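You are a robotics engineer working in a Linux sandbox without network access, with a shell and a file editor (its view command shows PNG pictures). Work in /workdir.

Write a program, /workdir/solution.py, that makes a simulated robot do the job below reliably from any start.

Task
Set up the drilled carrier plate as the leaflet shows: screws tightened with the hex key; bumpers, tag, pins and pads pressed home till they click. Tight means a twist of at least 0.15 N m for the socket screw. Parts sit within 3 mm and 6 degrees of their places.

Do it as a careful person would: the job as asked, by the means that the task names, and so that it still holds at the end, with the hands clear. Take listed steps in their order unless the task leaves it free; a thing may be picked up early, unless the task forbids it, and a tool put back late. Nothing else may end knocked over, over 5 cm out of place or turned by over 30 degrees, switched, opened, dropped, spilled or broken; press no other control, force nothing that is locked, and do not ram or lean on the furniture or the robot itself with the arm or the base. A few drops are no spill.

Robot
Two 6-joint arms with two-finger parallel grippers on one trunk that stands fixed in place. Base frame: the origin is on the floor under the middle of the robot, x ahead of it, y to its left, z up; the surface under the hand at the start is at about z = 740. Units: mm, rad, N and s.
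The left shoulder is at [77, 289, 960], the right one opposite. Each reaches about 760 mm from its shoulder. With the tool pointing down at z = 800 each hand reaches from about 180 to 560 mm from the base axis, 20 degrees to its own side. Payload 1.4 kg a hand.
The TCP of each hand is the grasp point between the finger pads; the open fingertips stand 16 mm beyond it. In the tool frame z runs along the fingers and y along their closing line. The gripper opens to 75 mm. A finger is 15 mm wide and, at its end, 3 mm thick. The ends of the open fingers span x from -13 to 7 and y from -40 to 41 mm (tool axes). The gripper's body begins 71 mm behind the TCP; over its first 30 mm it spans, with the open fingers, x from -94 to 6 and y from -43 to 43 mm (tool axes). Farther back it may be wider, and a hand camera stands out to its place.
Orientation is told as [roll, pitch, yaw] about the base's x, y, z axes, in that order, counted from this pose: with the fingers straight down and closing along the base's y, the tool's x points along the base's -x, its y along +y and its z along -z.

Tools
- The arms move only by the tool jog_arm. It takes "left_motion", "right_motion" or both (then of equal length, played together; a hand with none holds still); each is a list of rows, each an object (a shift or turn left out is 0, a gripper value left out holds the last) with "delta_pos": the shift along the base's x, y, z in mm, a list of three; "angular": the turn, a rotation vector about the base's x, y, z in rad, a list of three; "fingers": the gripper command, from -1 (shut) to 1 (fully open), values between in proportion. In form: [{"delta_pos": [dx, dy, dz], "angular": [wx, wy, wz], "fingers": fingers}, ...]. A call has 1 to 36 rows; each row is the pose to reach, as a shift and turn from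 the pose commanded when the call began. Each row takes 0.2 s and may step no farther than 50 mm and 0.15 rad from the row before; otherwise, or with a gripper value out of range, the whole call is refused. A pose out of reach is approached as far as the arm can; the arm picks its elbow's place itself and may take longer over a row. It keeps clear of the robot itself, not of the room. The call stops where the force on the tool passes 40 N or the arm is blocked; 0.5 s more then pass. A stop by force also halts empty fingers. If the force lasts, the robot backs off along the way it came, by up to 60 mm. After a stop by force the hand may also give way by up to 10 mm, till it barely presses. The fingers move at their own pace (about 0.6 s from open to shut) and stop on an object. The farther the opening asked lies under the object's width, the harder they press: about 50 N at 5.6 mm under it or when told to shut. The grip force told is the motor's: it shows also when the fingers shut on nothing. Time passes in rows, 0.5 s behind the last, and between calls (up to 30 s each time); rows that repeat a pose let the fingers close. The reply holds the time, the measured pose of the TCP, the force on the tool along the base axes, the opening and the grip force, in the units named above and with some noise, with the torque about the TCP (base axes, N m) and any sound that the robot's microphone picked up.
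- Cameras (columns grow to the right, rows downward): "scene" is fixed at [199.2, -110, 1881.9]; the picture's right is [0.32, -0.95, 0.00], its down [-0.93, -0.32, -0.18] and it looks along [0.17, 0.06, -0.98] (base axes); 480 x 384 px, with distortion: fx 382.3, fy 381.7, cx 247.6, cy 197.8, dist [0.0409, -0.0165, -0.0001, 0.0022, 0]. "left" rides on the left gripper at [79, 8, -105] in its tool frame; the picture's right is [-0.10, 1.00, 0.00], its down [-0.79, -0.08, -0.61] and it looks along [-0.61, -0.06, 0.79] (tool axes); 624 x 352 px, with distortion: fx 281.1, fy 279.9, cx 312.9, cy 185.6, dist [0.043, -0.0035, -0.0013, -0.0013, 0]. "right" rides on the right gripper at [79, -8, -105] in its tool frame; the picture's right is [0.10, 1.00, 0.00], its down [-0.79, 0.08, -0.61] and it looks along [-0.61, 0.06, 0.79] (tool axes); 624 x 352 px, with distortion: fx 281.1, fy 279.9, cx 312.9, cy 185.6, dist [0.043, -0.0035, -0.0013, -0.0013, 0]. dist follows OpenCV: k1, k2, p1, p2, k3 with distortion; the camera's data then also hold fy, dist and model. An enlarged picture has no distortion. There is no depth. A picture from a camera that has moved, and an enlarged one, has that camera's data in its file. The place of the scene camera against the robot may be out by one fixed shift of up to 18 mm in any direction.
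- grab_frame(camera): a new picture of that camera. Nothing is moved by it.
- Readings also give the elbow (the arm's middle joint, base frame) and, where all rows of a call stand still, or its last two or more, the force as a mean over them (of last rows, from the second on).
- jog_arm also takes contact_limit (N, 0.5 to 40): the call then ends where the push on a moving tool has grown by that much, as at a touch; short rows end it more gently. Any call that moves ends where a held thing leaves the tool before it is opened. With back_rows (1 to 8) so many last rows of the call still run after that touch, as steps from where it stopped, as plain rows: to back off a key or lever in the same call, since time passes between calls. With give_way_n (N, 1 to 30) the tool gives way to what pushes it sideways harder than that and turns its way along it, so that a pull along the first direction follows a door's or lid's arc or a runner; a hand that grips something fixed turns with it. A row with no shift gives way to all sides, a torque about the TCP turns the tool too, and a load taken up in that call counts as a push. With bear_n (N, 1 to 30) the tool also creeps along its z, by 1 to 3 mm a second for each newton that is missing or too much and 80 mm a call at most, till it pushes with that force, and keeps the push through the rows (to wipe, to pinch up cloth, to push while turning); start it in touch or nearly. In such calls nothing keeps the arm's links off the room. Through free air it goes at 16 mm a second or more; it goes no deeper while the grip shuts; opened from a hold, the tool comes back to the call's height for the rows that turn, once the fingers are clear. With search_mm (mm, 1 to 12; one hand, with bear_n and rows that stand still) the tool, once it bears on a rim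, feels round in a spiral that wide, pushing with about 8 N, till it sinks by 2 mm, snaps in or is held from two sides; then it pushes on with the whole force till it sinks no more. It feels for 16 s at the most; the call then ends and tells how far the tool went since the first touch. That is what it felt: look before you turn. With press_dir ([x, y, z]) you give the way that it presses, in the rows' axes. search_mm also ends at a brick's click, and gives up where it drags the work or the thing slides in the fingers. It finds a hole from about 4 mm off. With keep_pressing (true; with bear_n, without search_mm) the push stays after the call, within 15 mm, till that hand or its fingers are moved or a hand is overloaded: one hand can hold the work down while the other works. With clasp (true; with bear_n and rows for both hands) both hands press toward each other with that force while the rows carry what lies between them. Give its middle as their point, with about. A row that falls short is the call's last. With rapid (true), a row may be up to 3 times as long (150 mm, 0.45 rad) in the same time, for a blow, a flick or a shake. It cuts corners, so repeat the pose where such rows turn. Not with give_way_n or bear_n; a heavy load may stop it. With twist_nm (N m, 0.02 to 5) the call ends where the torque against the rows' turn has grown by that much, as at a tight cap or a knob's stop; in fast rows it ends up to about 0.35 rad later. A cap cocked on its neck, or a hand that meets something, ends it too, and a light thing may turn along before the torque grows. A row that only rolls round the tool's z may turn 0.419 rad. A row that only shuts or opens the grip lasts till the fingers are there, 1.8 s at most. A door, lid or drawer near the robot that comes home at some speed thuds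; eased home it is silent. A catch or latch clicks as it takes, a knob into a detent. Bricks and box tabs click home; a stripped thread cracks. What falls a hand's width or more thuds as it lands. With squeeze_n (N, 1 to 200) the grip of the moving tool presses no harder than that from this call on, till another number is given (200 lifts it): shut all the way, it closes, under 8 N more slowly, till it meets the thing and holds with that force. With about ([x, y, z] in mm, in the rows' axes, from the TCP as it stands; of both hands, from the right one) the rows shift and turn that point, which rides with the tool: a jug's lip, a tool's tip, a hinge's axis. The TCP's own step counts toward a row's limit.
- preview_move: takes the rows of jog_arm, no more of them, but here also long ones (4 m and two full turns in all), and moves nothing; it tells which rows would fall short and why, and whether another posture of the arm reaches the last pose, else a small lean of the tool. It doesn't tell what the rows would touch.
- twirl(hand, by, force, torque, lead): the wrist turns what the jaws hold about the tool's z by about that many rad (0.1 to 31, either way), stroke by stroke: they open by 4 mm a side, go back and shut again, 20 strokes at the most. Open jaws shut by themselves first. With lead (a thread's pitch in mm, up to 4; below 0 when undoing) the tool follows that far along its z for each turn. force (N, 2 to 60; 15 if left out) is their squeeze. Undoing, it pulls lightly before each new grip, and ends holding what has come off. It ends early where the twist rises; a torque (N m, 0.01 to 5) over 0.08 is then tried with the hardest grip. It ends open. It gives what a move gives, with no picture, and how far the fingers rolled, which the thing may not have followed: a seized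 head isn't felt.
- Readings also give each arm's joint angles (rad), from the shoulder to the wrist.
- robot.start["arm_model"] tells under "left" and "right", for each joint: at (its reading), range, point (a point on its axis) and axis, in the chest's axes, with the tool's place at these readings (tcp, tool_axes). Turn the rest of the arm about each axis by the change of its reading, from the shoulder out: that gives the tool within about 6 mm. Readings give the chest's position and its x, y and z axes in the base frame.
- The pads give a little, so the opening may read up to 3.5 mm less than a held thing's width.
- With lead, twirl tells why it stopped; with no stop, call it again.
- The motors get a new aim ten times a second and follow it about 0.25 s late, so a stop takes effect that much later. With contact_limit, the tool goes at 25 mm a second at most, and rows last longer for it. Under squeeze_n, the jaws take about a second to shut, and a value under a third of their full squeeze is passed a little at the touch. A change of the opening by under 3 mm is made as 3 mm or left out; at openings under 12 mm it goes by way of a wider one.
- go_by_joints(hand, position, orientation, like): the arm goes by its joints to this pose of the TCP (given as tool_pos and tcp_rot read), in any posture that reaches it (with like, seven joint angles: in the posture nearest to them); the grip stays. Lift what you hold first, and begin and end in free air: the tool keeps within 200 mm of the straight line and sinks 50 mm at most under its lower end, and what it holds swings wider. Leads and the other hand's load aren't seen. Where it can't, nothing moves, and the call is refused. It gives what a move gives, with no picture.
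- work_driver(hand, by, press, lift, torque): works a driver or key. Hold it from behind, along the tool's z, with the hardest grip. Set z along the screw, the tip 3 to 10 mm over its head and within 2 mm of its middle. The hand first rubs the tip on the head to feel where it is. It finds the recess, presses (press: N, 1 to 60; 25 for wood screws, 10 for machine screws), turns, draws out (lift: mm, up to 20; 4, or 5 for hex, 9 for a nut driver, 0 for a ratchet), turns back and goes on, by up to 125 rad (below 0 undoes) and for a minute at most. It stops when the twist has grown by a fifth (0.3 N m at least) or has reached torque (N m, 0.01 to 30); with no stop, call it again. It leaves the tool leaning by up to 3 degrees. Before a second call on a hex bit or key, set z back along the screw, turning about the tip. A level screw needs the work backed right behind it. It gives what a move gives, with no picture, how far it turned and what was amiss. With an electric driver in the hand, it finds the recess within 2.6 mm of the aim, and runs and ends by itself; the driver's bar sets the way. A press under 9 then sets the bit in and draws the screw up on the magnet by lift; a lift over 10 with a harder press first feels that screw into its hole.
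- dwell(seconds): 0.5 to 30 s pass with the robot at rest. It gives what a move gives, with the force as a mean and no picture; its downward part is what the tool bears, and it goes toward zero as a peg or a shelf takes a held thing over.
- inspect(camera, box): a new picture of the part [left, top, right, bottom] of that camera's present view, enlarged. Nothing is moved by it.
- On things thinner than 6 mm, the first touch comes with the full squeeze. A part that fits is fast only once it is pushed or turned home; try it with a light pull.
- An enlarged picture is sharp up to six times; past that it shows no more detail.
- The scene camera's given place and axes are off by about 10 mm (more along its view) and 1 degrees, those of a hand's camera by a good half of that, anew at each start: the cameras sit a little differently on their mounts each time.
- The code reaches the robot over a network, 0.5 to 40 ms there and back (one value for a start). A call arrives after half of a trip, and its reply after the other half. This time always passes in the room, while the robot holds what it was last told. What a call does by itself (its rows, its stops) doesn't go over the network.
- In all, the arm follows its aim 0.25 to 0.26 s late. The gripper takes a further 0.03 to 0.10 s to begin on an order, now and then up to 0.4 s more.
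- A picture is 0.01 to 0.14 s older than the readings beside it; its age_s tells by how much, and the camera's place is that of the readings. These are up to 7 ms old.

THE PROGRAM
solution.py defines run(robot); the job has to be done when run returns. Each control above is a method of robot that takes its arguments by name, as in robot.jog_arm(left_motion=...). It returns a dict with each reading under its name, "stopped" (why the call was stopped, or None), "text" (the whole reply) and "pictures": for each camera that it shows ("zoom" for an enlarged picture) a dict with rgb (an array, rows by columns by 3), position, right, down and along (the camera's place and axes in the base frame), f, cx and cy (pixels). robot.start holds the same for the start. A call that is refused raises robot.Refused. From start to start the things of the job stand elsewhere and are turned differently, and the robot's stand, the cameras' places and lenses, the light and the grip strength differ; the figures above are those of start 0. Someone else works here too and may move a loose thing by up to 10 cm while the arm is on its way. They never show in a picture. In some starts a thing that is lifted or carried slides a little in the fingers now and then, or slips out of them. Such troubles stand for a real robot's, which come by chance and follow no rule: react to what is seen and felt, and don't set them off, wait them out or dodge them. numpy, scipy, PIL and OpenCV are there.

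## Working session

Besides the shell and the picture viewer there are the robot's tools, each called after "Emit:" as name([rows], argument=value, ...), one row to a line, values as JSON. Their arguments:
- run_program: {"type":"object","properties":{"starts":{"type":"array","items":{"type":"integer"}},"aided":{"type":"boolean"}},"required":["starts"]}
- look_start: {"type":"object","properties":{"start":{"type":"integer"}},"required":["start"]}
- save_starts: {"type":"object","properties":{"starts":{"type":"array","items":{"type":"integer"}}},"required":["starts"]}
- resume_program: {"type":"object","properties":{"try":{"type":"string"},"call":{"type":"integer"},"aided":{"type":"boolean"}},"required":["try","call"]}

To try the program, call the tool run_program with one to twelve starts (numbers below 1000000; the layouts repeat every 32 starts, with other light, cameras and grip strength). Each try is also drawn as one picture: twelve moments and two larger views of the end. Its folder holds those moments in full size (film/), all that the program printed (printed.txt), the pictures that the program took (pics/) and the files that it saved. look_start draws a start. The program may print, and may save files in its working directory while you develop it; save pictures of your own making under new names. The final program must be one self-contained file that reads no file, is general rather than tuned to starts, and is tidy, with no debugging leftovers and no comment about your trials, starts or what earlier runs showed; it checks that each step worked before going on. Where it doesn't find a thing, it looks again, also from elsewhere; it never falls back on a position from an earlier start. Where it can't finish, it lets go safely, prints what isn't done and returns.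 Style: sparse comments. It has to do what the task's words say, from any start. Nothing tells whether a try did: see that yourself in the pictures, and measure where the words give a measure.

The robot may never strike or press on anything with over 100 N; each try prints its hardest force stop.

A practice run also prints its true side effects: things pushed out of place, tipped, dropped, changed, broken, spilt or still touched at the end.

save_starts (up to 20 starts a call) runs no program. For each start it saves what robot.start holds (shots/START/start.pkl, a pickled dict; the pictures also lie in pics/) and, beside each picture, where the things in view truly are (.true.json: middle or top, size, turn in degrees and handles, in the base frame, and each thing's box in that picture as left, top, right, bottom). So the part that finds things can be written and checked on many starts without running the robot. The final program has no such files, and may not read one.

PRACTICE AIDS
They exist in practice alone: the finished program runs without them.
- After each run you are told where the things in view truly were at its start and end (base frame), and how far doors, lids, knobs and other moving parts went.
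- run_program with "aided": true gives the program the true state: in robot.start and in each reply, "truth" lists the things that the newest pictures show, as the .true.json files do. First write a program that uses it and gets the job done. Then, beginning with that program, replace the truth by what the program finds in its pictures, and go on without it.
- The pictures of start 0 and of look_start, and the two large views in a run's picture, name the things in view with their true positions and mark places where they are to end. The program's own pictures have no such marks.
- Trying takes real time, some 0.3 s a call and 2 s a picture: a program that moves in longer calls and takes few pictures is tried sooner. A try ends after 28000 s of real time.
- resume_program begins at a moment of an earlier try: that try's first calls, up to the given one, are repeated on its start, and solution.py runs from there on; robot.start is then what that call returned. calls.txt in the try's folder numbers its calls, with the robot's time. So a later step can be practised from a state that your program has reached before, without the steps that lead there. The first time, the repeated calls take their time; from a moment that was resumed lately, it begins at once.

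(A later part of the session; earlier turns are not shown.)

```bash
cd /workdir; cat src/k_screws.py
```

```text
# ---------------------------------------------------------------- the screws

PITCH, SCREW_TRAVEL, SOCKET_DEPTH, TIGHT = 1.25, 6.5, 4.0, 0.3


def widest_turn(arm, room, pivot, grasp, cloud):
    """The first and last angle of the longest clockwise turn about the pivot's z that the arm can make with this grasp."""
    tools = pivot @ spins(72) @ grasp
    good = (arm.slack(tools) > 0.12) & (arm.slack(shift(0, 0, 20) @ tools) > 0.04)
    good[good] = room.lack(tools[good], cloud) <= 0
    runs = [np.argmin(np.r_[np.roll(good[::-1], i + 1), False]) for i in range(72)]
    first = int(np.argmax(runs))
    return first * np.pi / 36, (first - runs[first] + 1) * np.pi / 36


def head_grasp(lean):
    """A grasp of a screw's head that keeps the fingers above its underside."""
    R = ry(-lean) @ DOWN
    return frame(R, (-6.25 * max(0, 1 - lean / 0.7), 0, 27.3) - R @ (6, 0, 16))


def turning(arm, pivot, grasp, first, last, sink=0.0):
    """Joint angles that turn the hand about the pivot's z, sinking by so much."""
    return [arm.solve(pivot @ frame(rz(first + s * (last - first)), (0, 0, -s * sink)) @ grasp)
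            for s in np.linspace(0, 1, int(abs(last - first) / 0.1) + 2)[1:]]


def key_grasp(lean):
    """A grasp of the key's handle by its ends; a leaning hand holds it deeper, which keeps the tip in view."""
    R = ry(-lean) @ DOWN
    return frame(R, (KEY_LENGTH - 11 - 21 * lean ** 2) * EZ - R @ (-1.5, 0, 7.5))


def key_tool(arm, seat, turn, place):
    return seat.pose @ frame(rz(turn), place) @ inv(arm.grip)


def lookout(arm, room, seat, turn):
    """The tool pose with the key short of its seat and beside it, from where the camera sees both, and how good that is."""
    over, options = key_tool(arm, seat, turn, (seat.entry + 13) * EZ), []
    back = rz(heading((over @ arm.eye - seat.pose)[:3, 3]))
    for short, aside in itertools.product((12, 22, 32, 0), (11, -11)):
        M = shift(back @ (short, aside, 0)) @ over
        _, down, along = apply(inv(M @ arm.eye) @ seat.pose, seat.entry * EZ)
        worth = min(arm.slack(M), 0.15) + min(down / along + 0.56, 0) - 0.02 * max(0, room.lack(M[None], hand_cloud(arm, arm.span, True))[0])
        options.append((M, worth - 0.0005 * abs(short - 12)))
    return max(options, key=lambda option: option[1])


def corner_angle(view, top):
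    """The angle, about the middle of this head's top, of a corner of its socket: the dark reaches farthest out there."""
    ring = np.c_[np.cos(np.arange(120) * np.pi / 60), np.sin(np.arange(120) * np.pi / 60), np.zeros(120)]
    points = np.linspace(2.95, 3.45, 6)[:, None, None] * ring - 0.3 * EZ
    light = np.log(view.sample(view.project(apply(inv(view.pose) @ top, points))).mean((0, 2)) + 8)
    return -np.angle(-np.fft.rfft(light)[6]) / 6


def socket(screw_seat):
    x, y, z = screw_seat.local[:3, 3]
    return Seat(screw_seat.world, f'the {screw_seat.name} screw', KEY, x, y, z + SCREW.height - SOCKET_DEPTH, SOCKET_DEPTH, under=screw_seat)


class Screwer(Fitter):
    def screw_height(self, arm, seat, doubt):
        """Look how high the screw stands over the place where its thread takes."""
        screw = seat.thing
        views = [arm.look() for _ in range(int(doubt > 1))] + [arm.look(around(seat.under.thing, seat.under.pose, 3 + doubt))]
        self.align(arm, seat, views, doubt)
        found = fit(screw.shape, screw.pose, [(views[-1], views[-1].pose)], [0.2, 0.2, doubt, 0.004, 0.004, 1e-3], screw.pose @ shift(0, 0, 29),
                    self.world.blockers(screw), colour='black')
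        note('view', views[-1], 'screw', 'screw', found.pose)
        note('screw', found.score, found.count, apply(inv(seat.pose) @ found.pose, (0, 0, 29)) - (0, 0, 29))
        if found.score < 0.3:
            raise Trouble(f'the {seat.name} screw is not seen in its hole')
        return apply(inv(seat.pose), found.pose[:3, 3])[2]

    def stroke(self, arm, screw, grasp, first, span):
        """Pinch the head lightly, turn it, let go and turn back."""
        pivot, sink = screw.pose, span * PITCH / (2 * np.pi)
        arm.line(pivot @ frame(rz(first)) @ grasp, step=8)
        arm.settle(pivot @ frame(rz(first)) @ grasp, 1.4, (0, 0, 14), 2)
        note('at head', apply(inv(pivot) @ arm.pose() @ inv(grasp), (0, 0, 30)) - (0, 0, 30))
        arm.fingers(0, 6)
        note('pinched', arm.width(), self.link.reply[arm.name + '_finger_force'])
        with contextlib.suppress(Stopped):
            arm.follow(turning(arm, pivot, grasp, first, first - span, sink), learn=0, press=1.0, turn=0.14)
        note('turned', apply(inv(pivot) @ arm.pose() @ inv(grasp), (0, 0, 30)) - (0, 0, 30), arm.width())
        arm.follow([arm.goal], learn=0, width=27)
        reached = first - span + wrap(heading((inv(pivot) @ arm.pose() @ inv(grasp))[:3, 0]) - first + span)
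        arm.follow(turning(arm, shift(0, 0, 1.5) @ pivot, grasp, reached, first), turn=0.14)

    def run_down(self, seat):
        """Spin the screw in by hand until a last quarter turn is left for the key."""
        screw, room, options = seat.thing, Room(self.world, seat.thing), []
        for arm, lean in itertools.product(self.arms, np.radians([5, 15, 25, 35, 45])):
            first, last = widest_turn(arm, room, seat.pose @ shift(0, 0, -SCREW_TRAVEL), head_grasp(lean), hand_cloud(arm, 27, stroke=14))
            options.append((min(first - last, 3.4) - 0.5 * lean, arm, head_grasp(lean), first, last))
        _, arm, grasp, first, last = max(options, key=lambda option: option[0])
        span = min(first - last, 3.4)
        first = (first + last + span) / 2
        note('run down', arm.name, np.degrees([angle(grasp[:3, 2], -EZ), first, span]))
        if span < 0.5:
            raise Trouble(f'there is no room to turn the {seat.name} screw')
        self.travel(arm, shift(0, 0, 14) @ screw.pose @ frame(rz(first)) @ grasp, 27)
        self.screw_height(arm, seat, 2.5)
        arm.line(shift(0, 0, 3) @ screw.pose @ frame(rz(first)) @ grasp, step=8)
        start = self.screw_height(arm, seat, 1.0)
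        bias = start if abs(start) < 0.9 else 0
        gaps, patience = [SCREW_TRAVEL + start - bias], int(9 / span) + 2
        while gaps[-1] > 0.35 and (len(gaps) < patience or gaps[-patience] - gaps[-1] > 0.3):
            self.stroke(arm, screw, grasp, first, min(span, 2 * np.pi * (gaps[-1] - 0.2) / PITCH))
            gaps.append(SCREW_TRAVEL + self.screw_height(arm, seat, 1.0) - bias)
            screw.pose = seat.pose @ shift(0, 0, gaps[-1] - SCREW_TRAVEL)
        self.rise(arm)
        note('gaps', np.array(gaps))
        if gaps[-1] > 1.3:
            raise Trouble(f'the {seat.name} screw does not run in')
        seat.local = inv(seat.root) @ screw.pose

    def take_key(self, key, seats):
        """Draw the key from its block, in the grasp that leaves most room to turn it on the screws."""
        room, options = Room(self.world, key), []
        for arm, lean, flip in itertools.product(self.arms, np.radians([10, 18, 26, 33, 39, 45, 49, 53]), spins(2)):
            grasp = key_grasp(lean)
            take = key.pose @ flip @ grasp
            cost = pose_costs(arm, room, take[None, None], np.array([72]), 3)[0, 0] + reach_cost(arm, shift(0, 0, 12) @ take)
            if np.isfinite(cost):
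                spans = [np.subtract(*widest_turn(arm, room, socket(seat).pose, grasp, hand_cloud(arm, 72))) for seat in seats]
                cost += 5 * (arm.slack(shift(0, 0, 50) @ shift(8 * unit(key.pose[:3, 3] - arm.base)) @ take) < 0.05)
                options.append((min(*spans, 1.8) + 3 * min(*spans, 1.3) - 0.2 * cost - lean - 4.5 * max(0, lean - 0.7), Leg(arm, grasp, 72, cost, take)))
        if not options:
            raise Trouble('the hex key is out of reach')
        leg = max(options, key=lambda option: option[0])[1]
        note('key', leg.arm.name, np.degrees(angle(leg.take[:3, 2], -EZ)))
        self.pick(key, leg)
        key.home = False
        self.rise(leg.arm)

    def socket_angle(self, arm, seat):
        screw = seat.under
        view = arm.look(apply(screw.pose, box(-9, 9, -9, 9, 25, 33)))
        found = fit(SCREW.shape, screw.pose, [(view, view.pose)], [0.4, 0.4, 0.4, 1e-3, 1e-3, 1e-3], screw.pose @ shift(0, 0, 29),
                    self.world.blockers(screw.thing, arm.held), colour='black')
        note('view', view, 'socket', 'screw', found.pose)
        note('socket', found.score, np.degrees(corner_angle(view, found.pose @ shift(0, 0, SCREW.height))) % 60)
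        return corner_angle(view, found.pose @ shift(0, 0, SCREW.height))

    def land_key(self, arm, seat, turn, aim, depth):
        """Set the tip down, always coming from the same side so that the joints' play tells alike."""
        up, aside = aim + (seat.entry + 4.5) * EZ, 4 * np.cross(EZ, unit(apply(inv(seat.pose), arm.base)))
        lifted = self.offset(arm, seat) * (1, 1, 0) + up * EZ
        arm.follow([arm.solve(key_tool(arm, seat, turn, place)) for place in (lifted, up + aside, up)], learn=0, step=5, rest=2)
        note('hover', self.offset(arm, seat), aim)
        arm.line(key_tool(arm, seat, turn, aim + (seat.entry - depth) * EZ), learn=0, step=3)
        note('touch', self.offset(arm, seat))

    def wiggle_key(self, arm, seat, turn, aim, wiggle):
        path = [arm.solve(key_tool(arm, seat, turn + step * wiggle, aim + (seat.entry - 1.5) * EZ)) for step in (0, 0.5, 1, -0.5, -1, 0)]
        arm.follow([q for i, q in enumerate(path) if i % 5 == 0 or joint_slack(q) > 0.02], learn=0, press=3, turn=0.08, step=6, rest=2)
        note('wiggled', self.offset(arm, seat))

    def sight_line(self, arm, seat):
        return unit(self.offset(arm, seat) - (inv(seat.pose) @ arm.pose() @ arm.eye)[:3, 3])

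    def sight_tip(self, arm, seat):
        """Look at the tip while it rests on top: as its height is known, one picture tells exactly where it is."""
        seen, ray = self.sight(arm, seat, 1.0), self.sight_line(arm, seat)
        slide = ray * np.clip(seat.entry - self.offset(arm, seat)[2], -4, 4) / ray[2]
        arm.grip = shift((inv(arm.pose()) @ seat.pose)[:3, :3] @ slide) @ arm.grip
        note('peck', self.offset(arm, seat), 'slide', slide)
        return seen

    def find_socket(self, arm, seat, turn, spread, wiggle):
        """Get the key's tip into the screw's socket, after a first landing on its rim."""
        goals = [3.5 * EY, 0 * EY, 0 * EY] + [spread * rz(2.1 * i + i // 3) @ EX for i in range(6)]
        goals, lead = [rz(heading(self.sight_line(arm, seat))) @ goal for goal in goals], np.zeros(3)
        for attempt in range(8):
            self.land_key(arm, seat, turn, goals[0] + lead, 1.5)
            self.wiggle_key(arm, seat, turn, goals[0] + lead, wiggle)
            place = self.offset(arm, seat)
            if seat.entry - place[2] > (2.2 if attempt else 3.5) and norm(place[:2]) < 4:
                return True
            lead = lead - 0.8 * np.clip(place - goals[0], -3, 3) * (1, 1, 0)
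            if self.sight_tip(arm, seat) and attempt and norm(self.offset(arm, seat)[:2]) < 0.65:
                return True
            if not attempt or norm((self.offset(arm, seat) - goals[0])[:2]) < 0.6 * spread:
                goals = goals[1:]
        return False

    def find_hole(self, arm, stand):
        """Get the key's tip into the block, each time after a gentle landing beside the hole."""
        facing, lead = rz(heading(self.sight_line(arm, stand))), np.zeros(3)
        for goal in ((-1, 0, 0), (-3, 0, 0), (1, 0, 0), (-1.5, 1.5, 0), (-1.5, -1.5, 0)):
            self.land_key(arm, stand, 0, facing @ (0, 8, 0) + lead, 3.5)
            lead = lead - 0.8 * np.clip(self.offset(arm, stand) - facing @ (0, 8, 0), -3, 3) * (1, 1, 0)
            self.sight_tip(arm, stand)
            self.land_key(arm, stand, 0, facing @ goal + lead, 3.5)
            arm.line(key_tool(arm, stand, 0, facing @ goal + lead + (stand.entry - 12) * EZ), learn=0, step=4, rest=2)
            note('plunged', self.offset(arm, stand), facing @ goal)
            if self.offset(arm, stand)[2] < stand.entry - 4:
                return True
        return False

    def twist_on(self, arm):
        return self.link.reply[arm.name + '_torque'][2]

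    def move_key(self, arm, seat, turn, place, press):
        """Turn the key about its shaft to this angle, with its tip going to this place."""
        start = inv(seat.pose) @ arm.pose(arm.goal) @ arm.grip
        start[:3, 3] = self.offset(arm, seat)
        path = [arm.solve(seat.pose @ between(start, frame(rz(turn), place), s) @ inv(arm.grip)) for s in (1 / 3, 2 / 3, 1)]
        arm.follow(path, learn=0, press=press, turn=0.1, rest=2)
        note('turn', np.degrees(turn), self.offset(arm, seat), np.array(place), np.array(self.link.reply[arm.name + '_torque']), np.array(self.link.reply[arm.name + '_wrist_force']), self.link.heard)

    def turn_key(self, arm, seat, turn, last):
        """Turn the key till the screw is tight or the arm can go no farther; a tip that rests in the socket's mouth drops in on the way.
        Returns the angle reached, whether the key went in, and whether the screw is tight."""
        firm, engaged = 0, False
        for _ in range(40):
            place, torque = self.offset(arm, seat), self.twist_on(arm)
            if norm(place[:2]) > 4.5 or not -4.5 < place[2] < seat.entry + (-1.2 if engaged else 1.5):
                break
            firm, engaged = (firm + 1) * (torque > TIGHT - 0.03 * (firm > 0)), engaged or place[2] < seat.entry - 2.2
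            step = np.clip((TIGHT + 0.08 - torque) / 1.3, 0.02, min(0.26 if engaged else 0.17, max(turn - last, 0.05)))
            if firm > 1 or turn <= last - 0.04 * (torque > 0.18) or arm.slack(key_tool(arm, seat, turn - step, place)) < 0.02:
                break
            turn -= step
            self.move_key(arm, seat, turn, place * (0.8, 0.8, 1), 4)
        return turn, engaged, firm > 1

    def draw_key(self, arm, seat, turn):
        """Ease the key back till it is slack in the socket, and lift it out; returns the angle it is left at."""
        for count, pull in enumerate((0, 1, 2, 2, 3, 3, 4, 4, 5, 6, 7, 8, 10, 12)):
            place = self.offset(arm, seat)
            if place[2] > seat.entry + 1.5:
                break
            turn += np.clip(self.twist_on(arm) / 4, -0.03, 0.06) + 0.02 * (-1) ** count * (count > 2)
            self.move_key(arm, seat, turn, place * (0.8, 0.8, 1) + 2.5 * EZ, -pull)
        arm.line(key_tool(arm, seat, turn, (seat.entry + 14) * EZ), step=6, learn=0)
        note('out', self.offset(arm, seat))
        return turn

    def tighten(self, arm, screw_seat):
        """Set the key in the screw and turn it, setting it again as often as needed, till the twist is high enough."""
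        seat, room, misses = socket(screw_seat), Room(self.world, arm.held), 0
        first, last = widest_turn(arm, room, seat.pose, inv(arm.grip), hand_cloud(arm, 72))
        first = min(first, (first + last) / 2 + 1.3) + 0.04
        note('tighten', np.degrees([first, last]))
        watch = max(np.linspace(first, last, 9), key=lambda turn: lookout(arm, room, seat, turn)[1])
        self.travel(arm, lookout(arm, room, seat, watch)[0])
        for _ in range(10):
            self.get_bearings(arm, seat)
            turn, engaged = first - (first - self.socket_angle(arm, seat)) % (np.pi / 3), False
            arm.line(key_tool(arm, seat, turn, (seat.entry + 9) * EZ))
            if abs(turn - watch) > 0.3:
                self.sight(arm, seat, 1.5)
            if self.find_socket(arm, seat, turn, 0.9 + 0.2 * misses, min(0.1 + 0.08 * misses, 0.3)):
                turn, engaged, screw_seat.tight = self.turn_key(arm, seat, turn, last)
            turn, misses = self.draw_key(arm, seat, turn), misses + (not engaged)
            if screw_seat.tight:
                self.sight(arm, seat, 2.0)
                return
            if misses > 3:
                break
            if abs(turn - watch) > 2:
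                arm.line(key_tool(arm, seat, (turn + watch) / 2, (seat.entry + 14) * EZ))
            arm.line(lookout(arm, room, seat, watch)[0])
        raise Trouble(f'the key does not get {seat.name} tight')

    def stand_key(self, arm, stand):
        """Lower the key into its block and let it go."""
        if not stand.adapt(arm):
            raise Balked('the key block cannot be reached with this hold')
        self.travel(arm, lookout(arm, Room(self.world, arm.held), stand, 0)[0])
        self.get_bearings(arm, stand)
        stand.adapt(arm)
        arm.line(key_tool(arm, stand, 0, (stand.entry + 9) * EZ))
        if not self.find_hole(arm, stand):
            arm.line(key_tool(arm, stand, 0, (stand.entry + 14) * EZ), step=6, learn=0)
            raise Astray('the hex key does not find the hole in its block')
        place = self.offset(arm, stand) * (0.7, 0.7, 0)
        for press in (0, 1, 2):
            arm.line(key_tool(arm, stand, 0.05 * (-1) ** press * press, place), step=6, learn=0, press=press)
            note('lowered', self.offset(arm, stand))
            if self.offset(arm, stand)[2] < 5:
                break
        if self.offset(arm, stand)[2] > 24:
            raise Trouble('the hex key does not go down into its block')
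        key = arm.held
        key.pose, key.home = shift(0, 0, -self.offset(arm, stand)[2]) @ arm.pose() @ arm.grip, True
        self.let_go(arm)
        self.rise(arm, 30)
        self.examine(arm, key, 4.0)
```

```bash
cd /workdir/runs; for d in 030_* 031_*; do echo "== $d"; grep -A8 -m1 " key \(left\|right\)" $d/log.txt | grep -v "view" | cut -c1-170 | head -7; done 2>&1 | head -230
```

```text
== 030_start129
== 030_start131
== 030_start133
== 030_start135
== 030_start137
== 030_start138
== 030_start139
== 030_start143
== 030_start144
== 030_start148
== 030_start152
== 030_start154
== 031_start160
== 031_start162
== 031_start166
== 031_start168
== 031_start172
== 031_start173
== 031_start177
== 031_start178
== 031_start179
== 031_start182
== 031_start183
== 031_start185
```

```bash
cd /workdir/runs; grep -n "key" 031_start182/log.txt | head -30 | cut -c1-200; cat ../dev/lg.sh; cat ../dev/ev.sh
```

```text
85:doubtful [('hex key', array([673., 347., 795.]), np.float64(0.86), 0.33), ('hex key', array([673., 347., 795.]), np.float64(0.86), 0.33), ('hex key', array([682., 346., 791.]), np.float64(0.68), 0.
89:doubtful [('hex key', array([675., 348., 795.]), np.float64(0.9), 0.31), ('hex key', array([675., 348., 795.]), np.float64(0.89), 0.31), ('hex key', array([679., 347., 791.]), np.float64(0.87), 0.2
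93:doubtful [('hex key', array([675., 349., 795.]), np.float64(0.91), 0.35), ('hex key', array([675., 348., 795.]), np.float64(0.91), 0.38), ('hex key', array([677., 350., 791.]), np.float64(0.88), 0.
1080:key left 38.94
1085:examine hex key 0.68 0.86 270 [-2.43 -0.7   1.19] [-0.07 -0.38]
1089:examine hex key 0.57 0.46 283 [ 3.37 -2.61 -0.01] [-0.45 -2.  ]
1107:examine hex key 0.11 -0.5 255 [ 0.65 -0.17  0.23] [0.19 0.59]
1108:trouble the hex key is not where it was
1117:doubtful [('hex key', array([672., 347., 795.]), np.float64(0.81), 0.34), ('hex key', array([673., 349., 791.]), np.float64(0.76), 0.3), ('hex key', array([673., 349., 791.]), np.float64(0.71), 0
1118:search [675.81 346.48 789.  ] [] [('black post', array([659.43, 470.41, 775.98]), np.float64(0.751327985236997)), ('hex key', array([671.56, 346.79, 794.98]), np.float64(0.8113088966621271))]
1137:doubtful [('hex key', array([672., 347., 795.]), np.float64(0.8), 0.3)]
1141:doubtful [('hex key', array([670., 344., 795.]), np.float64(0.82), 0.27), ('hex key', array([670., 344., 795.]), np.float64(0.82), 0.27)]
1143:trouble the hex key is out of reach
1145:trouble the hex key is out of reach
1147:trouble the hex key is out of reach
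1149:trouble the hex key is out of reach
1151:trouble the hex key is out of reach
1153:trouble the hex key is out of reach
#!/bin/bash
# usage: lg.sh RUN_start from to [width]
sed -n "$2,$3p" /workdir/runs/$1*/log.txt | grep -v "jog_arm.*} $\| inspect \|grab_frame\| dwell " | sed 's/np.float64//g; s/  */ /g; s/\[ /[/g; s/ \]/]/g' | cut -c1-${4:-150}
#!/bin/bash
# usage: ev.sh RUN_start [width] : events
grep -n "^=====\|^trouble\|^search\|^drag\|^again\|^gaps" /workdir/runs/$1*/log.txt | sed 's/np.float64//g; s/array//g; s/  */ /g; s/\[ /[/g; s/ \]/]/g; s/(\(0\.[0-9][0-9]\)[0-9]*)/\1/g; s/, False//g; s/, True/^/g; s/\.[0-9][0-9],/,/g' | tr -d "'" | cut -c1-${2:-170}
```

```bash
cd /workdir/runs; for d in 027_* 030_* 031_*; do echo -n "${d#0}: "; grep -A28 -m1 "^key \(left\|right\)" $d/log.txt | grep "^key\|^examine\|^closed\|^held up" | sed 's/np.float64//g; s/  */ /g; s/\[ /[/g; s/ \]/]/g; s/examine hex key/E/; s/^closed \([0-9.]*\).*/C \1/' | head -4 | tr '\n' '|'; echo; done
```

```text
27_start65: key left 45.0|E 0.74 0.81 169 [-1.23 0.46 -0.38]|E 0.58 0.46 201 [0.5 -0.14 0.63]|C 71.2|
27_start67: key left 44.99|E 0.75 0.85 164 [-1.69 -0.24 -0.38]|E 0.4 0.48 197 [1.55 -0.25 0.19]|C 71.9|
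27_start68: key left 38.97|E 0.74 0.85 177 [-1.24 -0.56 0.56]|E 0.57 0.5 200 [0.26 0.1 0.83]|C 71.0|
27_start73: key left 17.96|E 0.65 0.88 199 [-0.9 1.37 0.16]|E 0.73 0.88 193 [-0.1 0.08 0.29]|C 71.0|
27_start74: key left 9.94|E 0.49 0.83 217 [-0.64 0.13 2.27]|E 0.53 0.8 198 [-0.57 -0.16 0.81]|held up 16.31|
27_start75: key left 45.0|E 0.76 0.85 174 [-1.13 -2.03 -0.42]|E 0.62 0.47 196 [0.48 -1.26 0.52]|C 71.1|
27_start78: key left 38.97|E 0.62 0.85 201 [-0.79 -1.06 -0.3]|E 0.62 0.51 197 [1.3 0.27 0.66]|C 71.2|
27_start80: key left 39.01|E 0.67 0.86 202 [0.33 -0.69 -0.11]|E 0.61 0.56 202 [0.27 -0.93 0.14]|held up 21.39|
27_start85: key left 39.0|E 0.7 0.85 228 [-1.36 -0.39 -0.14]|E 0.62 0.5 225 [0.36 0.14 -0.28]|C 71.3|
27_start90: key left 39.0|E 0.77 0.87 159 [-3.2 -0.98 -0.51]|E 0.67 0.64 197 [0.67 -0.34 0.19]|C 71.1|
27_start92: key left 38.97|E 0.65 0.81 191 [-1.54 2.07 0.74]|E 0.57 0.55 198 [0.78 0.54 -0.07]|C 71.2|
27_start94: key left 32.98|E 0.68 0.83 199 [-1.67 -0.19 0.69]|E 0.7 0.78 197 [0.52 -0.1 0.27]|C 71.1|
30_start129: key left 52.98|E 0.58 0.52 203 [0.68 1.71 0.09] [0.2 -0.43]|E 0.57 0.61 219 [0.55 -0.51 0.89] [0.21 -0.3]|C 71.0|
30_start131: key left 44.99|E 0.67 0.84 252 [-2.53 -0.36 -0.05] [-0.02 -0.19]|E 0.59 0.53 237 [0.15 0.14 0.48] [0.04 -0.15]|C 71.3|
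30_start133: key left 38.99|E 0.68 0.82 285 [0.19 -1.12 -0.06] [0.08 -0.24]|E 0.61 0.4 252 [0.39 -0.39 -0.06] [0.18 -0.13]|C 71.0|
30_start135: key left 44.99|E 0.63 0.83 230 [-0.51 0.07 -0.72] [0.08 -0.43]|E 0.51 0.54 227 [0.68 1.49 0.24] [0.08 -0.2]|C 71.0|
30_start137: key left 17.93|E 0.56 0.86 243 [-0.72 -0.49 1.31] [0.63 -0.48]|E 0.63 0.85 251 [2.03 -1.59 -0.04] [0.89 -1.86]|C 17.2|
30_start138: key left 10.0|E 0.47 0.83 277 [-1.04 -0.21 1.85] [0.59 -0.8]|E 0.5 0.85 229 [-0.49 1.21 0.61] [0.92 -0.]|C 71.0|
30_start139: key left 45.0|E 0.74 0.81 264 [-1.59 -1.42 -0.59] [-0.05 -0.22]|E 0.41 0.47 250 [0.17 -0.39 0.88] [-0.22 -3.29]|C 72.2|
30_start143: key left 38.99|E 0.64 0.85 227 [0.29 -1.36 0.02] [0.02 -0.07]|E 0.62 0.47 230 [0.8 0.16 0.01] [0.11 -0.06]|C 71.3|
30_start144: key left 44.98|E 0.73 0.86 169 [-0.27 -1.81 -0.72] [-0.1 -0.31]|E 0.59 0.5 231 [1.01 -0.17 0.66] [0.08 0.03]|C 71.0|
30_start148: key left 17.97|E 0.52 0.87 264 [-0.27 -0.19 0.56] [0.46 -0.5]|E 0.58 0.84 236 [-0.05 0.03 -0.05] [0.51 -0.36]|C 71.1|
30_start152: key left 45.01|E 0.67 0.85 238 [-1.35 -0.79 -0.2] [-0.07 -0.16]|E 0.52 0.67 226 [5.16 -1.41 0.07] [0.37 -0.06]|C 71.2|
30_start154: key left 39.01|E 0.7 0.84 231 [-3. -1.61 0.17] [0.02 -0.12]|E 0.58 0.41 276 [1.08 -0.02 0.24] [0.07 -0.22]|C 71.3|
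31_start160: key left 32.98|E 0.67 0.86 284 [-0.59 -1.01 -0.09] [0.03 -0.15]|E 0.64 0.62 280 [0.51 -0.19 0.34] [0.01 -0.17]|C 71.3|
31_start162: key left 39.0|E 0.67 0.87 289 [-1.07 -0.29 0.52] [-0.1 -0.25]|E 0.57 0.49 224 [1.17 -0.55 1.13] [0. -0.19]|C 71.0|
31_start166: key left 17.97|E 0.44 0.88 242 [-0.52 -0.92 1.46] [0.47 -0.49]|E 0.56 0.89 228 [-0.14 0.59 0.07] [0.66 -0.41]|C 71.0|
31_start168: key left 44.98|E 0.74 0.83 248 [-0.31 -2.74 0.23] [-0.05 -0.16]|E 0.63 0.53 234 [0.39 0.1 0.67] [-0.03 -0.1]|C 71.0|
31_start172: key left 38.91|E 0.67 0.85 282 [-2.05 -0.31 0.55] [0.02 -0.3]|E 0.6 0.48 229 [1.21 -0.68 0.26] [0.11 -0.29]|C 71.0|
31_start173: key left 39.03|E 0.65 0.84 212 [-3.56 -1.43 -0.12] [0.03 -0.22]|E 0.61 0.45 235 [1.23 -0.29 0.01] [0.12 -0.41]|C 71.0|
31_start177: key left 39.01|E 0.68 0.82 241 [-0.42 -0.62 -0.85] [0.08 -0.34]|E 0.63 0.43 233 [1.14 0.31 -0.16] [0.13 -0.14]|C 71.1|
31_start178: key left 17.97|E 0.53 0.85 280 [-1.08 -0.58 0.17] [0.53 -0.28]|E 0.62 0.83 279 [0.32 -0.28 0.37] [0.56 -0.14]|C 71.0|
31_start179: key left 17.98|E 0.49 0.87 237 [-1.12 -0.31 0.96] [0.58 -0.42]|E 0.6 0.85 229 [0.22 -0.12 -0.09] [0.7 -0.3]|C 71.1|
31_start182: key left 38.94|E 0.68 0.86 270 [-2.43 -0.7 1.19] [-0.07 -0.38]|E 0.57 0.46 283 [3.37 -2.61 -0.01] [-0.45 -2.]|C 17.1|
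31_start183: key left 44.96|E 0.78 0.83 204 [-0.76 1.39 0.05] [0.02 -0.18]|E 0.66 0.45 283 [-0.19 2.56 0.44] [-0.15 2.64]|C 72.6|
31_start185: key left 25.97|E 0.49 0.86 245 [-1.78 -1.55 1.25] [0.22 -0.29]|E 0.62 0.82 237 [0.93 -0.17 -0.46] [0.25 -0.2]|C 71.2|
```

```bash
cd /workdir/dev; bash lg.sh 031_start182 1078 1112 220; sed -n 255,319p ../src/b_shapes.py; cat ../src/c_vision.py | sed -n 60,187p
```

```text
gaps [5.26 4.7 3.99 3.34 2.73 2.07 1.37 0.83 0.14]
key left 38.94
[v112 examine]
examine hex key 0.68 0.86 270 [-2.43 -0.7 1.19] [-0.07 -0.38]
[v113 examine]
examine hex key 0.57 0.46 283 [3.37 -2.61 -0.01] [-0.45 -2.]
miss [-0.21 -0.74 0.59 0. 0.15 0.17]
closed 17.1 72 57.3 [-0. 0.71 -0.73 -0.01 -0.17 -0.21]
held up -0.89
[v114 examine]
examine hex key 0.11 -0.5 255 [0.65 -0.17 0.23] [0.19 0.59]
trouble the hex key is not where it was
    hand.add_solid(box(-11, 11, -11, 11, -11, 11) @ ry(-0.657).T + (88.5, 10, -118.5))
    hand.add_solid(np.vstack([box(-10, -10, -5, 5, -131, -121), box(85, 85, 5, 15, -124, -114)]))
    return hand


def make_rack():
    rack = Shape().add_block(box(-78, 78, -80, 80, 0, 20), 4)
    for x, y, r in RACK_HOLES:
        rack.add_ring(x, y, 20, r, dark=1)
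    return rack


def make_block():
    block = Shape().add_block(box(-34.5, 34.5, -44.5, 44.5, 0, 39))
    block.add_ring(0, 0, 39.5, 5, dark=1)
    return block


def make_shaft(length):
    shaft = Shape().add_block(prism(circle(0, 0, 3.44, 6), 0, length), 1)
    shaft.rows = shaft.rows[shaft.rows[:, 2] < length]
    shaft.rows[shaft.rows[:, 2] == 0, 12] = 4
    return shaft


def add_handle(shape):
    return shape.add_rounded((8, 36, 11), 4, (KEY_LENGTH - 11) * EZ)


class Kind:
    """A sort of thing. It may be found at the tilts in rests and laid down at those in lies; stub is how deep it can stand in a hole."""

    def __init__(self, name, colour, count, shape, rests=(0,), stub=0, round=True, weight=0.1, lies=()):
        self.name, self.colour, self.count, self.shape, self.painted = name, colour, count, shape, shape
        self.rests, self.stub, self.round, self.weight = np.radians(rests), stub, round, weight
        self.lies, self.corners = np.radians(lies or rests), np.vstack(shape.hulls)
        self.height = self.corners[:, 2].max()

    def cloud(self):
        return self.shape.surface(8)


RACK_HOLES = [(x, y, r) for x, r in ((-52.3, 4.5), (0, 7), (52.3, 6.8)) for y in (-54.2, 0, 54.2)]
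KEY_LENGTH = 102.0
LEAFLET = Kind('leaflet', 'pale', 1, Shape().add_block([(x, y, z) for y in (-212, 212) for x, z in ((-90, 0), (90, 0), (48, 258))], 8), round=False)
TRAY = Kind('tray', 'pale', 1, Shape().add_block(box(-70.7, 70.7, -120.5, 120.5, 0, 9), 5), round=False)
RACK = Kind('rack', 'blue', 1, make_rack(), round=False)
BLOCK = Kind('key block', 'black', 1, make_block(), round=False)
KEY = Kind('hex key', 'red', 1, add_handle(make_shaft(KEY_LENGTH - 22)), (0, 86), 35, round=False, weight=0.5, lies=(86,))
KEY.painted, KEY_TIP = add_handle(Shape()), make_shaft(12)
TO_HANDLE = frame(rx(np.pi / 2)) @ shift(-KEY.painted.middle)
HANDLE = Kind('handle', 'red', 1, Shape().add_shape(KEY.painted, TO_HANDLE))
GUIDE = Kind('end guide', 'orange', 2, make_guide(), (0, 90, 180), round=False, weight=0.4)
SCREW = Kind('screw', 'black', 2, make_part([(3.2, 0), (3.9, 0.8), (3.9, 25), (6.5, 25), (6.5, 32.6), (6.1, 33)], (33, 3.8, 0.5, 0)),
             (83, 0, 180), 13, lies=(83, 180))
TAG = Kind('tag', 'brass', 1, make_part([(3, 0), (4, 1), (4, 10), (14, 10), (14, 21), (12, 23)], (23, 8, 1, 1), (23, 6, 1, -1)),
           (0, 42, 90, 180), 10, weight=0.5, lies=(0, 42, 180))
BUMPER = Kind('bumper', 'black', 4, make_part([(14, 0), (14, 18)], (18, 6.2, 0.5, 0), (17, 5.1, 0.7, 1)), (0, 90))
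THIN_PIN = Kind('thin pin', 'steel', 1, make_pin(5, 10, 6), (0, 90), 13, weight=1.2)
THICK_PIN = Kind('thick pin', 'steel', 1, make_pin(7, 12, 8), (0, 90), 13, weight=1.8)
SHORT_POST = Kind('gold post', 'brass', 2, make_post(53), (0, 90), 13, weight=0.8)
TALL_POST = Kind('black post', 'black', 2, make_post(73), (0, 90), 13, weight=1.1)
PAD = Kind('pad', 'green', 4, make_part([(12, 0), (12, 13.5), (11, 14.5)]), (0, 90))
PARTS = (GUIDE, SCREW, TAG, BUMPER, THIN_PIN, THICK_PIN, SHORT_POST, TALL_POST, PAD)
    @functools.lru_cache(7)
    def blurred(self, step):
        return cv2.GaussianBlur(self.rgb.astype(np.float32), (0, 0), 0.6 * step)

    def tones(self):
        return tones(self.blurred(1), self.arm.wood)

    def project(self, P):
        return P[..., :2] / np.maximum(P[..., 2:], 1) * self.f + self.c

    def rays(self, uv):
        x = (np.asarray(uv, float) - self.c) / self.f
        return np.concatenate([x, np.ones_like(x[..., :1])], -1)

    def on_level(self, uv, z):
        d = self.rays(uv) @ self.pose[:3, :3].T
        return self.pose[:3, 3] + d * ((z - self.pose[2, 3]) / np.minimum(d[..., 2], -0.05))[..., None]

    def outline(self, shape, M, margin=0):
        """Which pixels the shape covers."""
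        mask = np.zeros(self.size[::-1], np.uint8)
        for hull in shape.hulls:
            P = apply(inv(self.pose) @ M, hull)
            near, far = P[P[:, 2] <= 12], P[P[:, 2] > 12]
            if len(far):
                cuts = near[:, None] + (far - near[:, None]) * ((12 - near[:, None, 2:]) / (far[:, 2:] - near[:, None, 2:]))
                uv = self.project(np.vstack([far, cuts.reshape(-1, 3)]))
                cv2.fillConvexPoly(mask, cv2.convexHull(np.int32(uv * 4)), 1, shift=2)
        grow = int(min(40, margin * self.f[0] / max(norm(apply(M, shape.middle) - self.pose[:3, 3]), 60) + 0.5))
        return cv2.dilate(mask, np.ones((2 * grow + 1,) * 2, np.uint8)) > 0

    def inside(self, uv, margin=0):
        return ((uv >= margin) & (uv <= self.size - 1 - margin)).all(-1)

    def sample(self, uv, step=1):
        flat = uv.reshape(len(uv), -1, 2).astype(np.float32)
        got = cv2.remap(self.blurred(step), flat, None, cv2.INTER_LINEAR, borderMode=cv2.BORDER_REPLICATE)
        return got.reshape(*uv.shape[:-1], 3)


def visible_edges(shape, M, view, C, blockers):
    """Edge samples of the shape at M that the camera at C can see; blockers are (shape, pose, margin)."""
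    rows = shape.edges(apply(inv(M), C[:3, 3]))
    P = apply(inv(C) @ M, rows[:, :3])
    rows = rows[(P[:, 2] > 20) & view.inside(view.project(P), 4)]
    for other, N, grow in [(shape, M, -shape.sunk), *blockers]:
        if len(rows):
            rows = rows[~other.hides(apply(inv(N), C[:3, 3]), apply(inv(N) @ M, rows[:, :3]), grow)]
    return rows


def find_edges(rows, M, view, C, pivot, spread, colour):
    """For each sample: the strongest picture edges across it, and how its image moves with a twist about the pivot."""
    W = inv(C) @ M
    P = apply(W, rows[:, :3])
    uv = view.project(P)
    along = view.project(P + 0.05 * rows[:, 3:6] @ W[:3, :3].T) - uv
    across = unit(along)[:, ::-1] * (1, -1)
    slope = np.stack([((view.project(P + 0.05 * e) - uv) * across).sum(1) / 0.05 for e in (inv(C) @ pivot)[:3, :3].T], 1)
    J = np.c_[slope, np.cross(apply(inv(pivot) @ M, rows[:, :3]), slope)]
    scale = view.f[0] / P[:, 2]
    reach = np.clip(2.5 * np.percentile(np.sqrt(((J @ spread) * J).sum(1)), 80), 3, 90)
    step = 1 if reach < 17 else 2 if reach < 40 else 4
    s = np.arange(-int(reach / step) - 3, int(reach / step) + 4) * step
    side = np.array([-1, 0, 1]) * np.clip(0.45 * np.median(scale), step, 3 * step)
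    grid = uv[:, None, None] + s[:, None, None] * across[:, None, None] + side[:, None] * unit(along)[:, None, None]
    line = view.sample(grid, step).mean(2)
    change = line[:, 2:] - line[:, :-2]
    g = norm(change, axis=2) / np.sqrt(3)
    g = np.where(rows[:, 10:11] * change.sum(2) > 0, 0, g)
    a, b, c = g[:, :-2], g[:, 1:-1], g[:, 2:]
    where = s[2:-2] + step * np.clip(0.5 * (a - c) / np.minimum(a - 2 * b + c, -1e-6), -0.5, 0.5)
    strength = np.where((b > a) & (b >= c), b * b / (b * b + 30), 0)
    if colour:
        like = COLOURS[colour].take(tones(line, view.arm.wood))
        outward = ((view.project(P + 0.05 * rows[:, 6:9] @ W[:3, :3].T) - uv) * across).sum(1)[:, None]
        inner, outer = np.where(outward > 0, like[:, :-4], like[:, 4:]), np.where(outward > 0, like[:, 4:], like[:, :-4])
        strength = strength * np.where(rows[:, 6:9].any(1)[:, None], (0.55 + 0.45 * inner) * (1 - 0.45 * outer), 1)
    best = np.argsort(-strength, axis=1)[:, :5]
    blur = np.hypot(0.45 * step, 0.17 * scale)
    return J, np.take_along_axis(where, best, 1), np.take_along_axis(strength, best, 1), rows[:, 9], blur


class Fit:
    def __init__(self, pose, cov, score, count):
        self.pose, self.cov, self.score, self.count = pose, cov, score, count


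def fit(shape, M, shots, sigma, pivot=None, blockers=(), search=True, colour=None):
    """Fit the pose M to the shots, a list of (view, camera pose); sigma is its doubt as a twist in the pivot frame."""
    pivot = M if pivot is None else pivot
    prior = np.diag(np.square(sigma)) if np.ndim(sigma) == 1 else sigma
    firm = np.linalg.inv(prior)
    rng = np.random.default_rng(0)
    x, spread = np.zeros(6), prior
    for stage in range(0 if search else 1, 3):
        now = pivot @ twist(x) @ inv(pivot) @ M
        found = [find_edges(rows, now, view, C, pivot @ shift(x[:3]), spread, colour) for view, C in shots
                 for rows in [visible_edges(shape, now, view, C, blockers(view) if blockers else ())] if len(rows) > 3]
        if not found:
            return Fit(M, prior, 0.0, 0)
        J, where, strength, weight, blur = (np.concatenate(a) for a in zip(*found))
        dx = np.zeros(6)
        if stage == 0:
            k = rng.permutation(len(J))[:260]
            for _ in range(6):
                tries = dx + rng.standard_normal((200, 6)) @ np.linalg.cholesky(spread).T
                tries[0] = dx
                width = np.hypot(blur[k], 0.3 * np.sqrt(((J[k] @ spread) * J[k]).sum(1)))
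                miss = ((tries @ J[k].T)[:, :, None] - where[k]).astype(np.float32) / width[:, None].astype(np.float32)
                gain = (np.maximum(1 - miss * miss / 5, 0) ** 2 * strength[k].astype(np.float32)).max(2) @ weight[k]
                cost = 0.5 * ((tries @ firm) * tries).sum(1) - 60 * gain / max(weight[k].sum(), 40)
                elite = tries[np.argsort(cost)[:16]]
                dx = elite[:6].mean(0)
                spread = 0.8 * np.cov(elite.T) + 0.1 * spread
        for widen in (2.5, 1.8, 1.3, 1, 1) if stage < 2 else (1.3, 1, 1):
            miss = where - (J @ dx)[:, None]
            like = strength * np.exp(-0.5 * (miss / (1.6 * widen * blur[:, None])) ** 2)
            pick = like.argmax(1)[:, None]
            miss, like = np.take_along_axis(miss, pick, 1)[:, 0], np.take_along_axis(like, pick, 1)[:, 0]
            w = 0.3 * weight * like / blur ** 2
            cov = np.linalg.inv((J.T * w) @ J + firm)
            dx = dx + cov @ ((J.T * w) @ miss - firm @ (x + dx))
        x = np.r_[x[:3] + dx[:3], rotvec(rot(dx[3:]) @ rot(x[3:]))]
        spread = 4 * cov
    return Fit(pivot @ twist(x) @ inv(pivot) @ M, cov, float(like @ weight / weight.sum()), len(J))
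```

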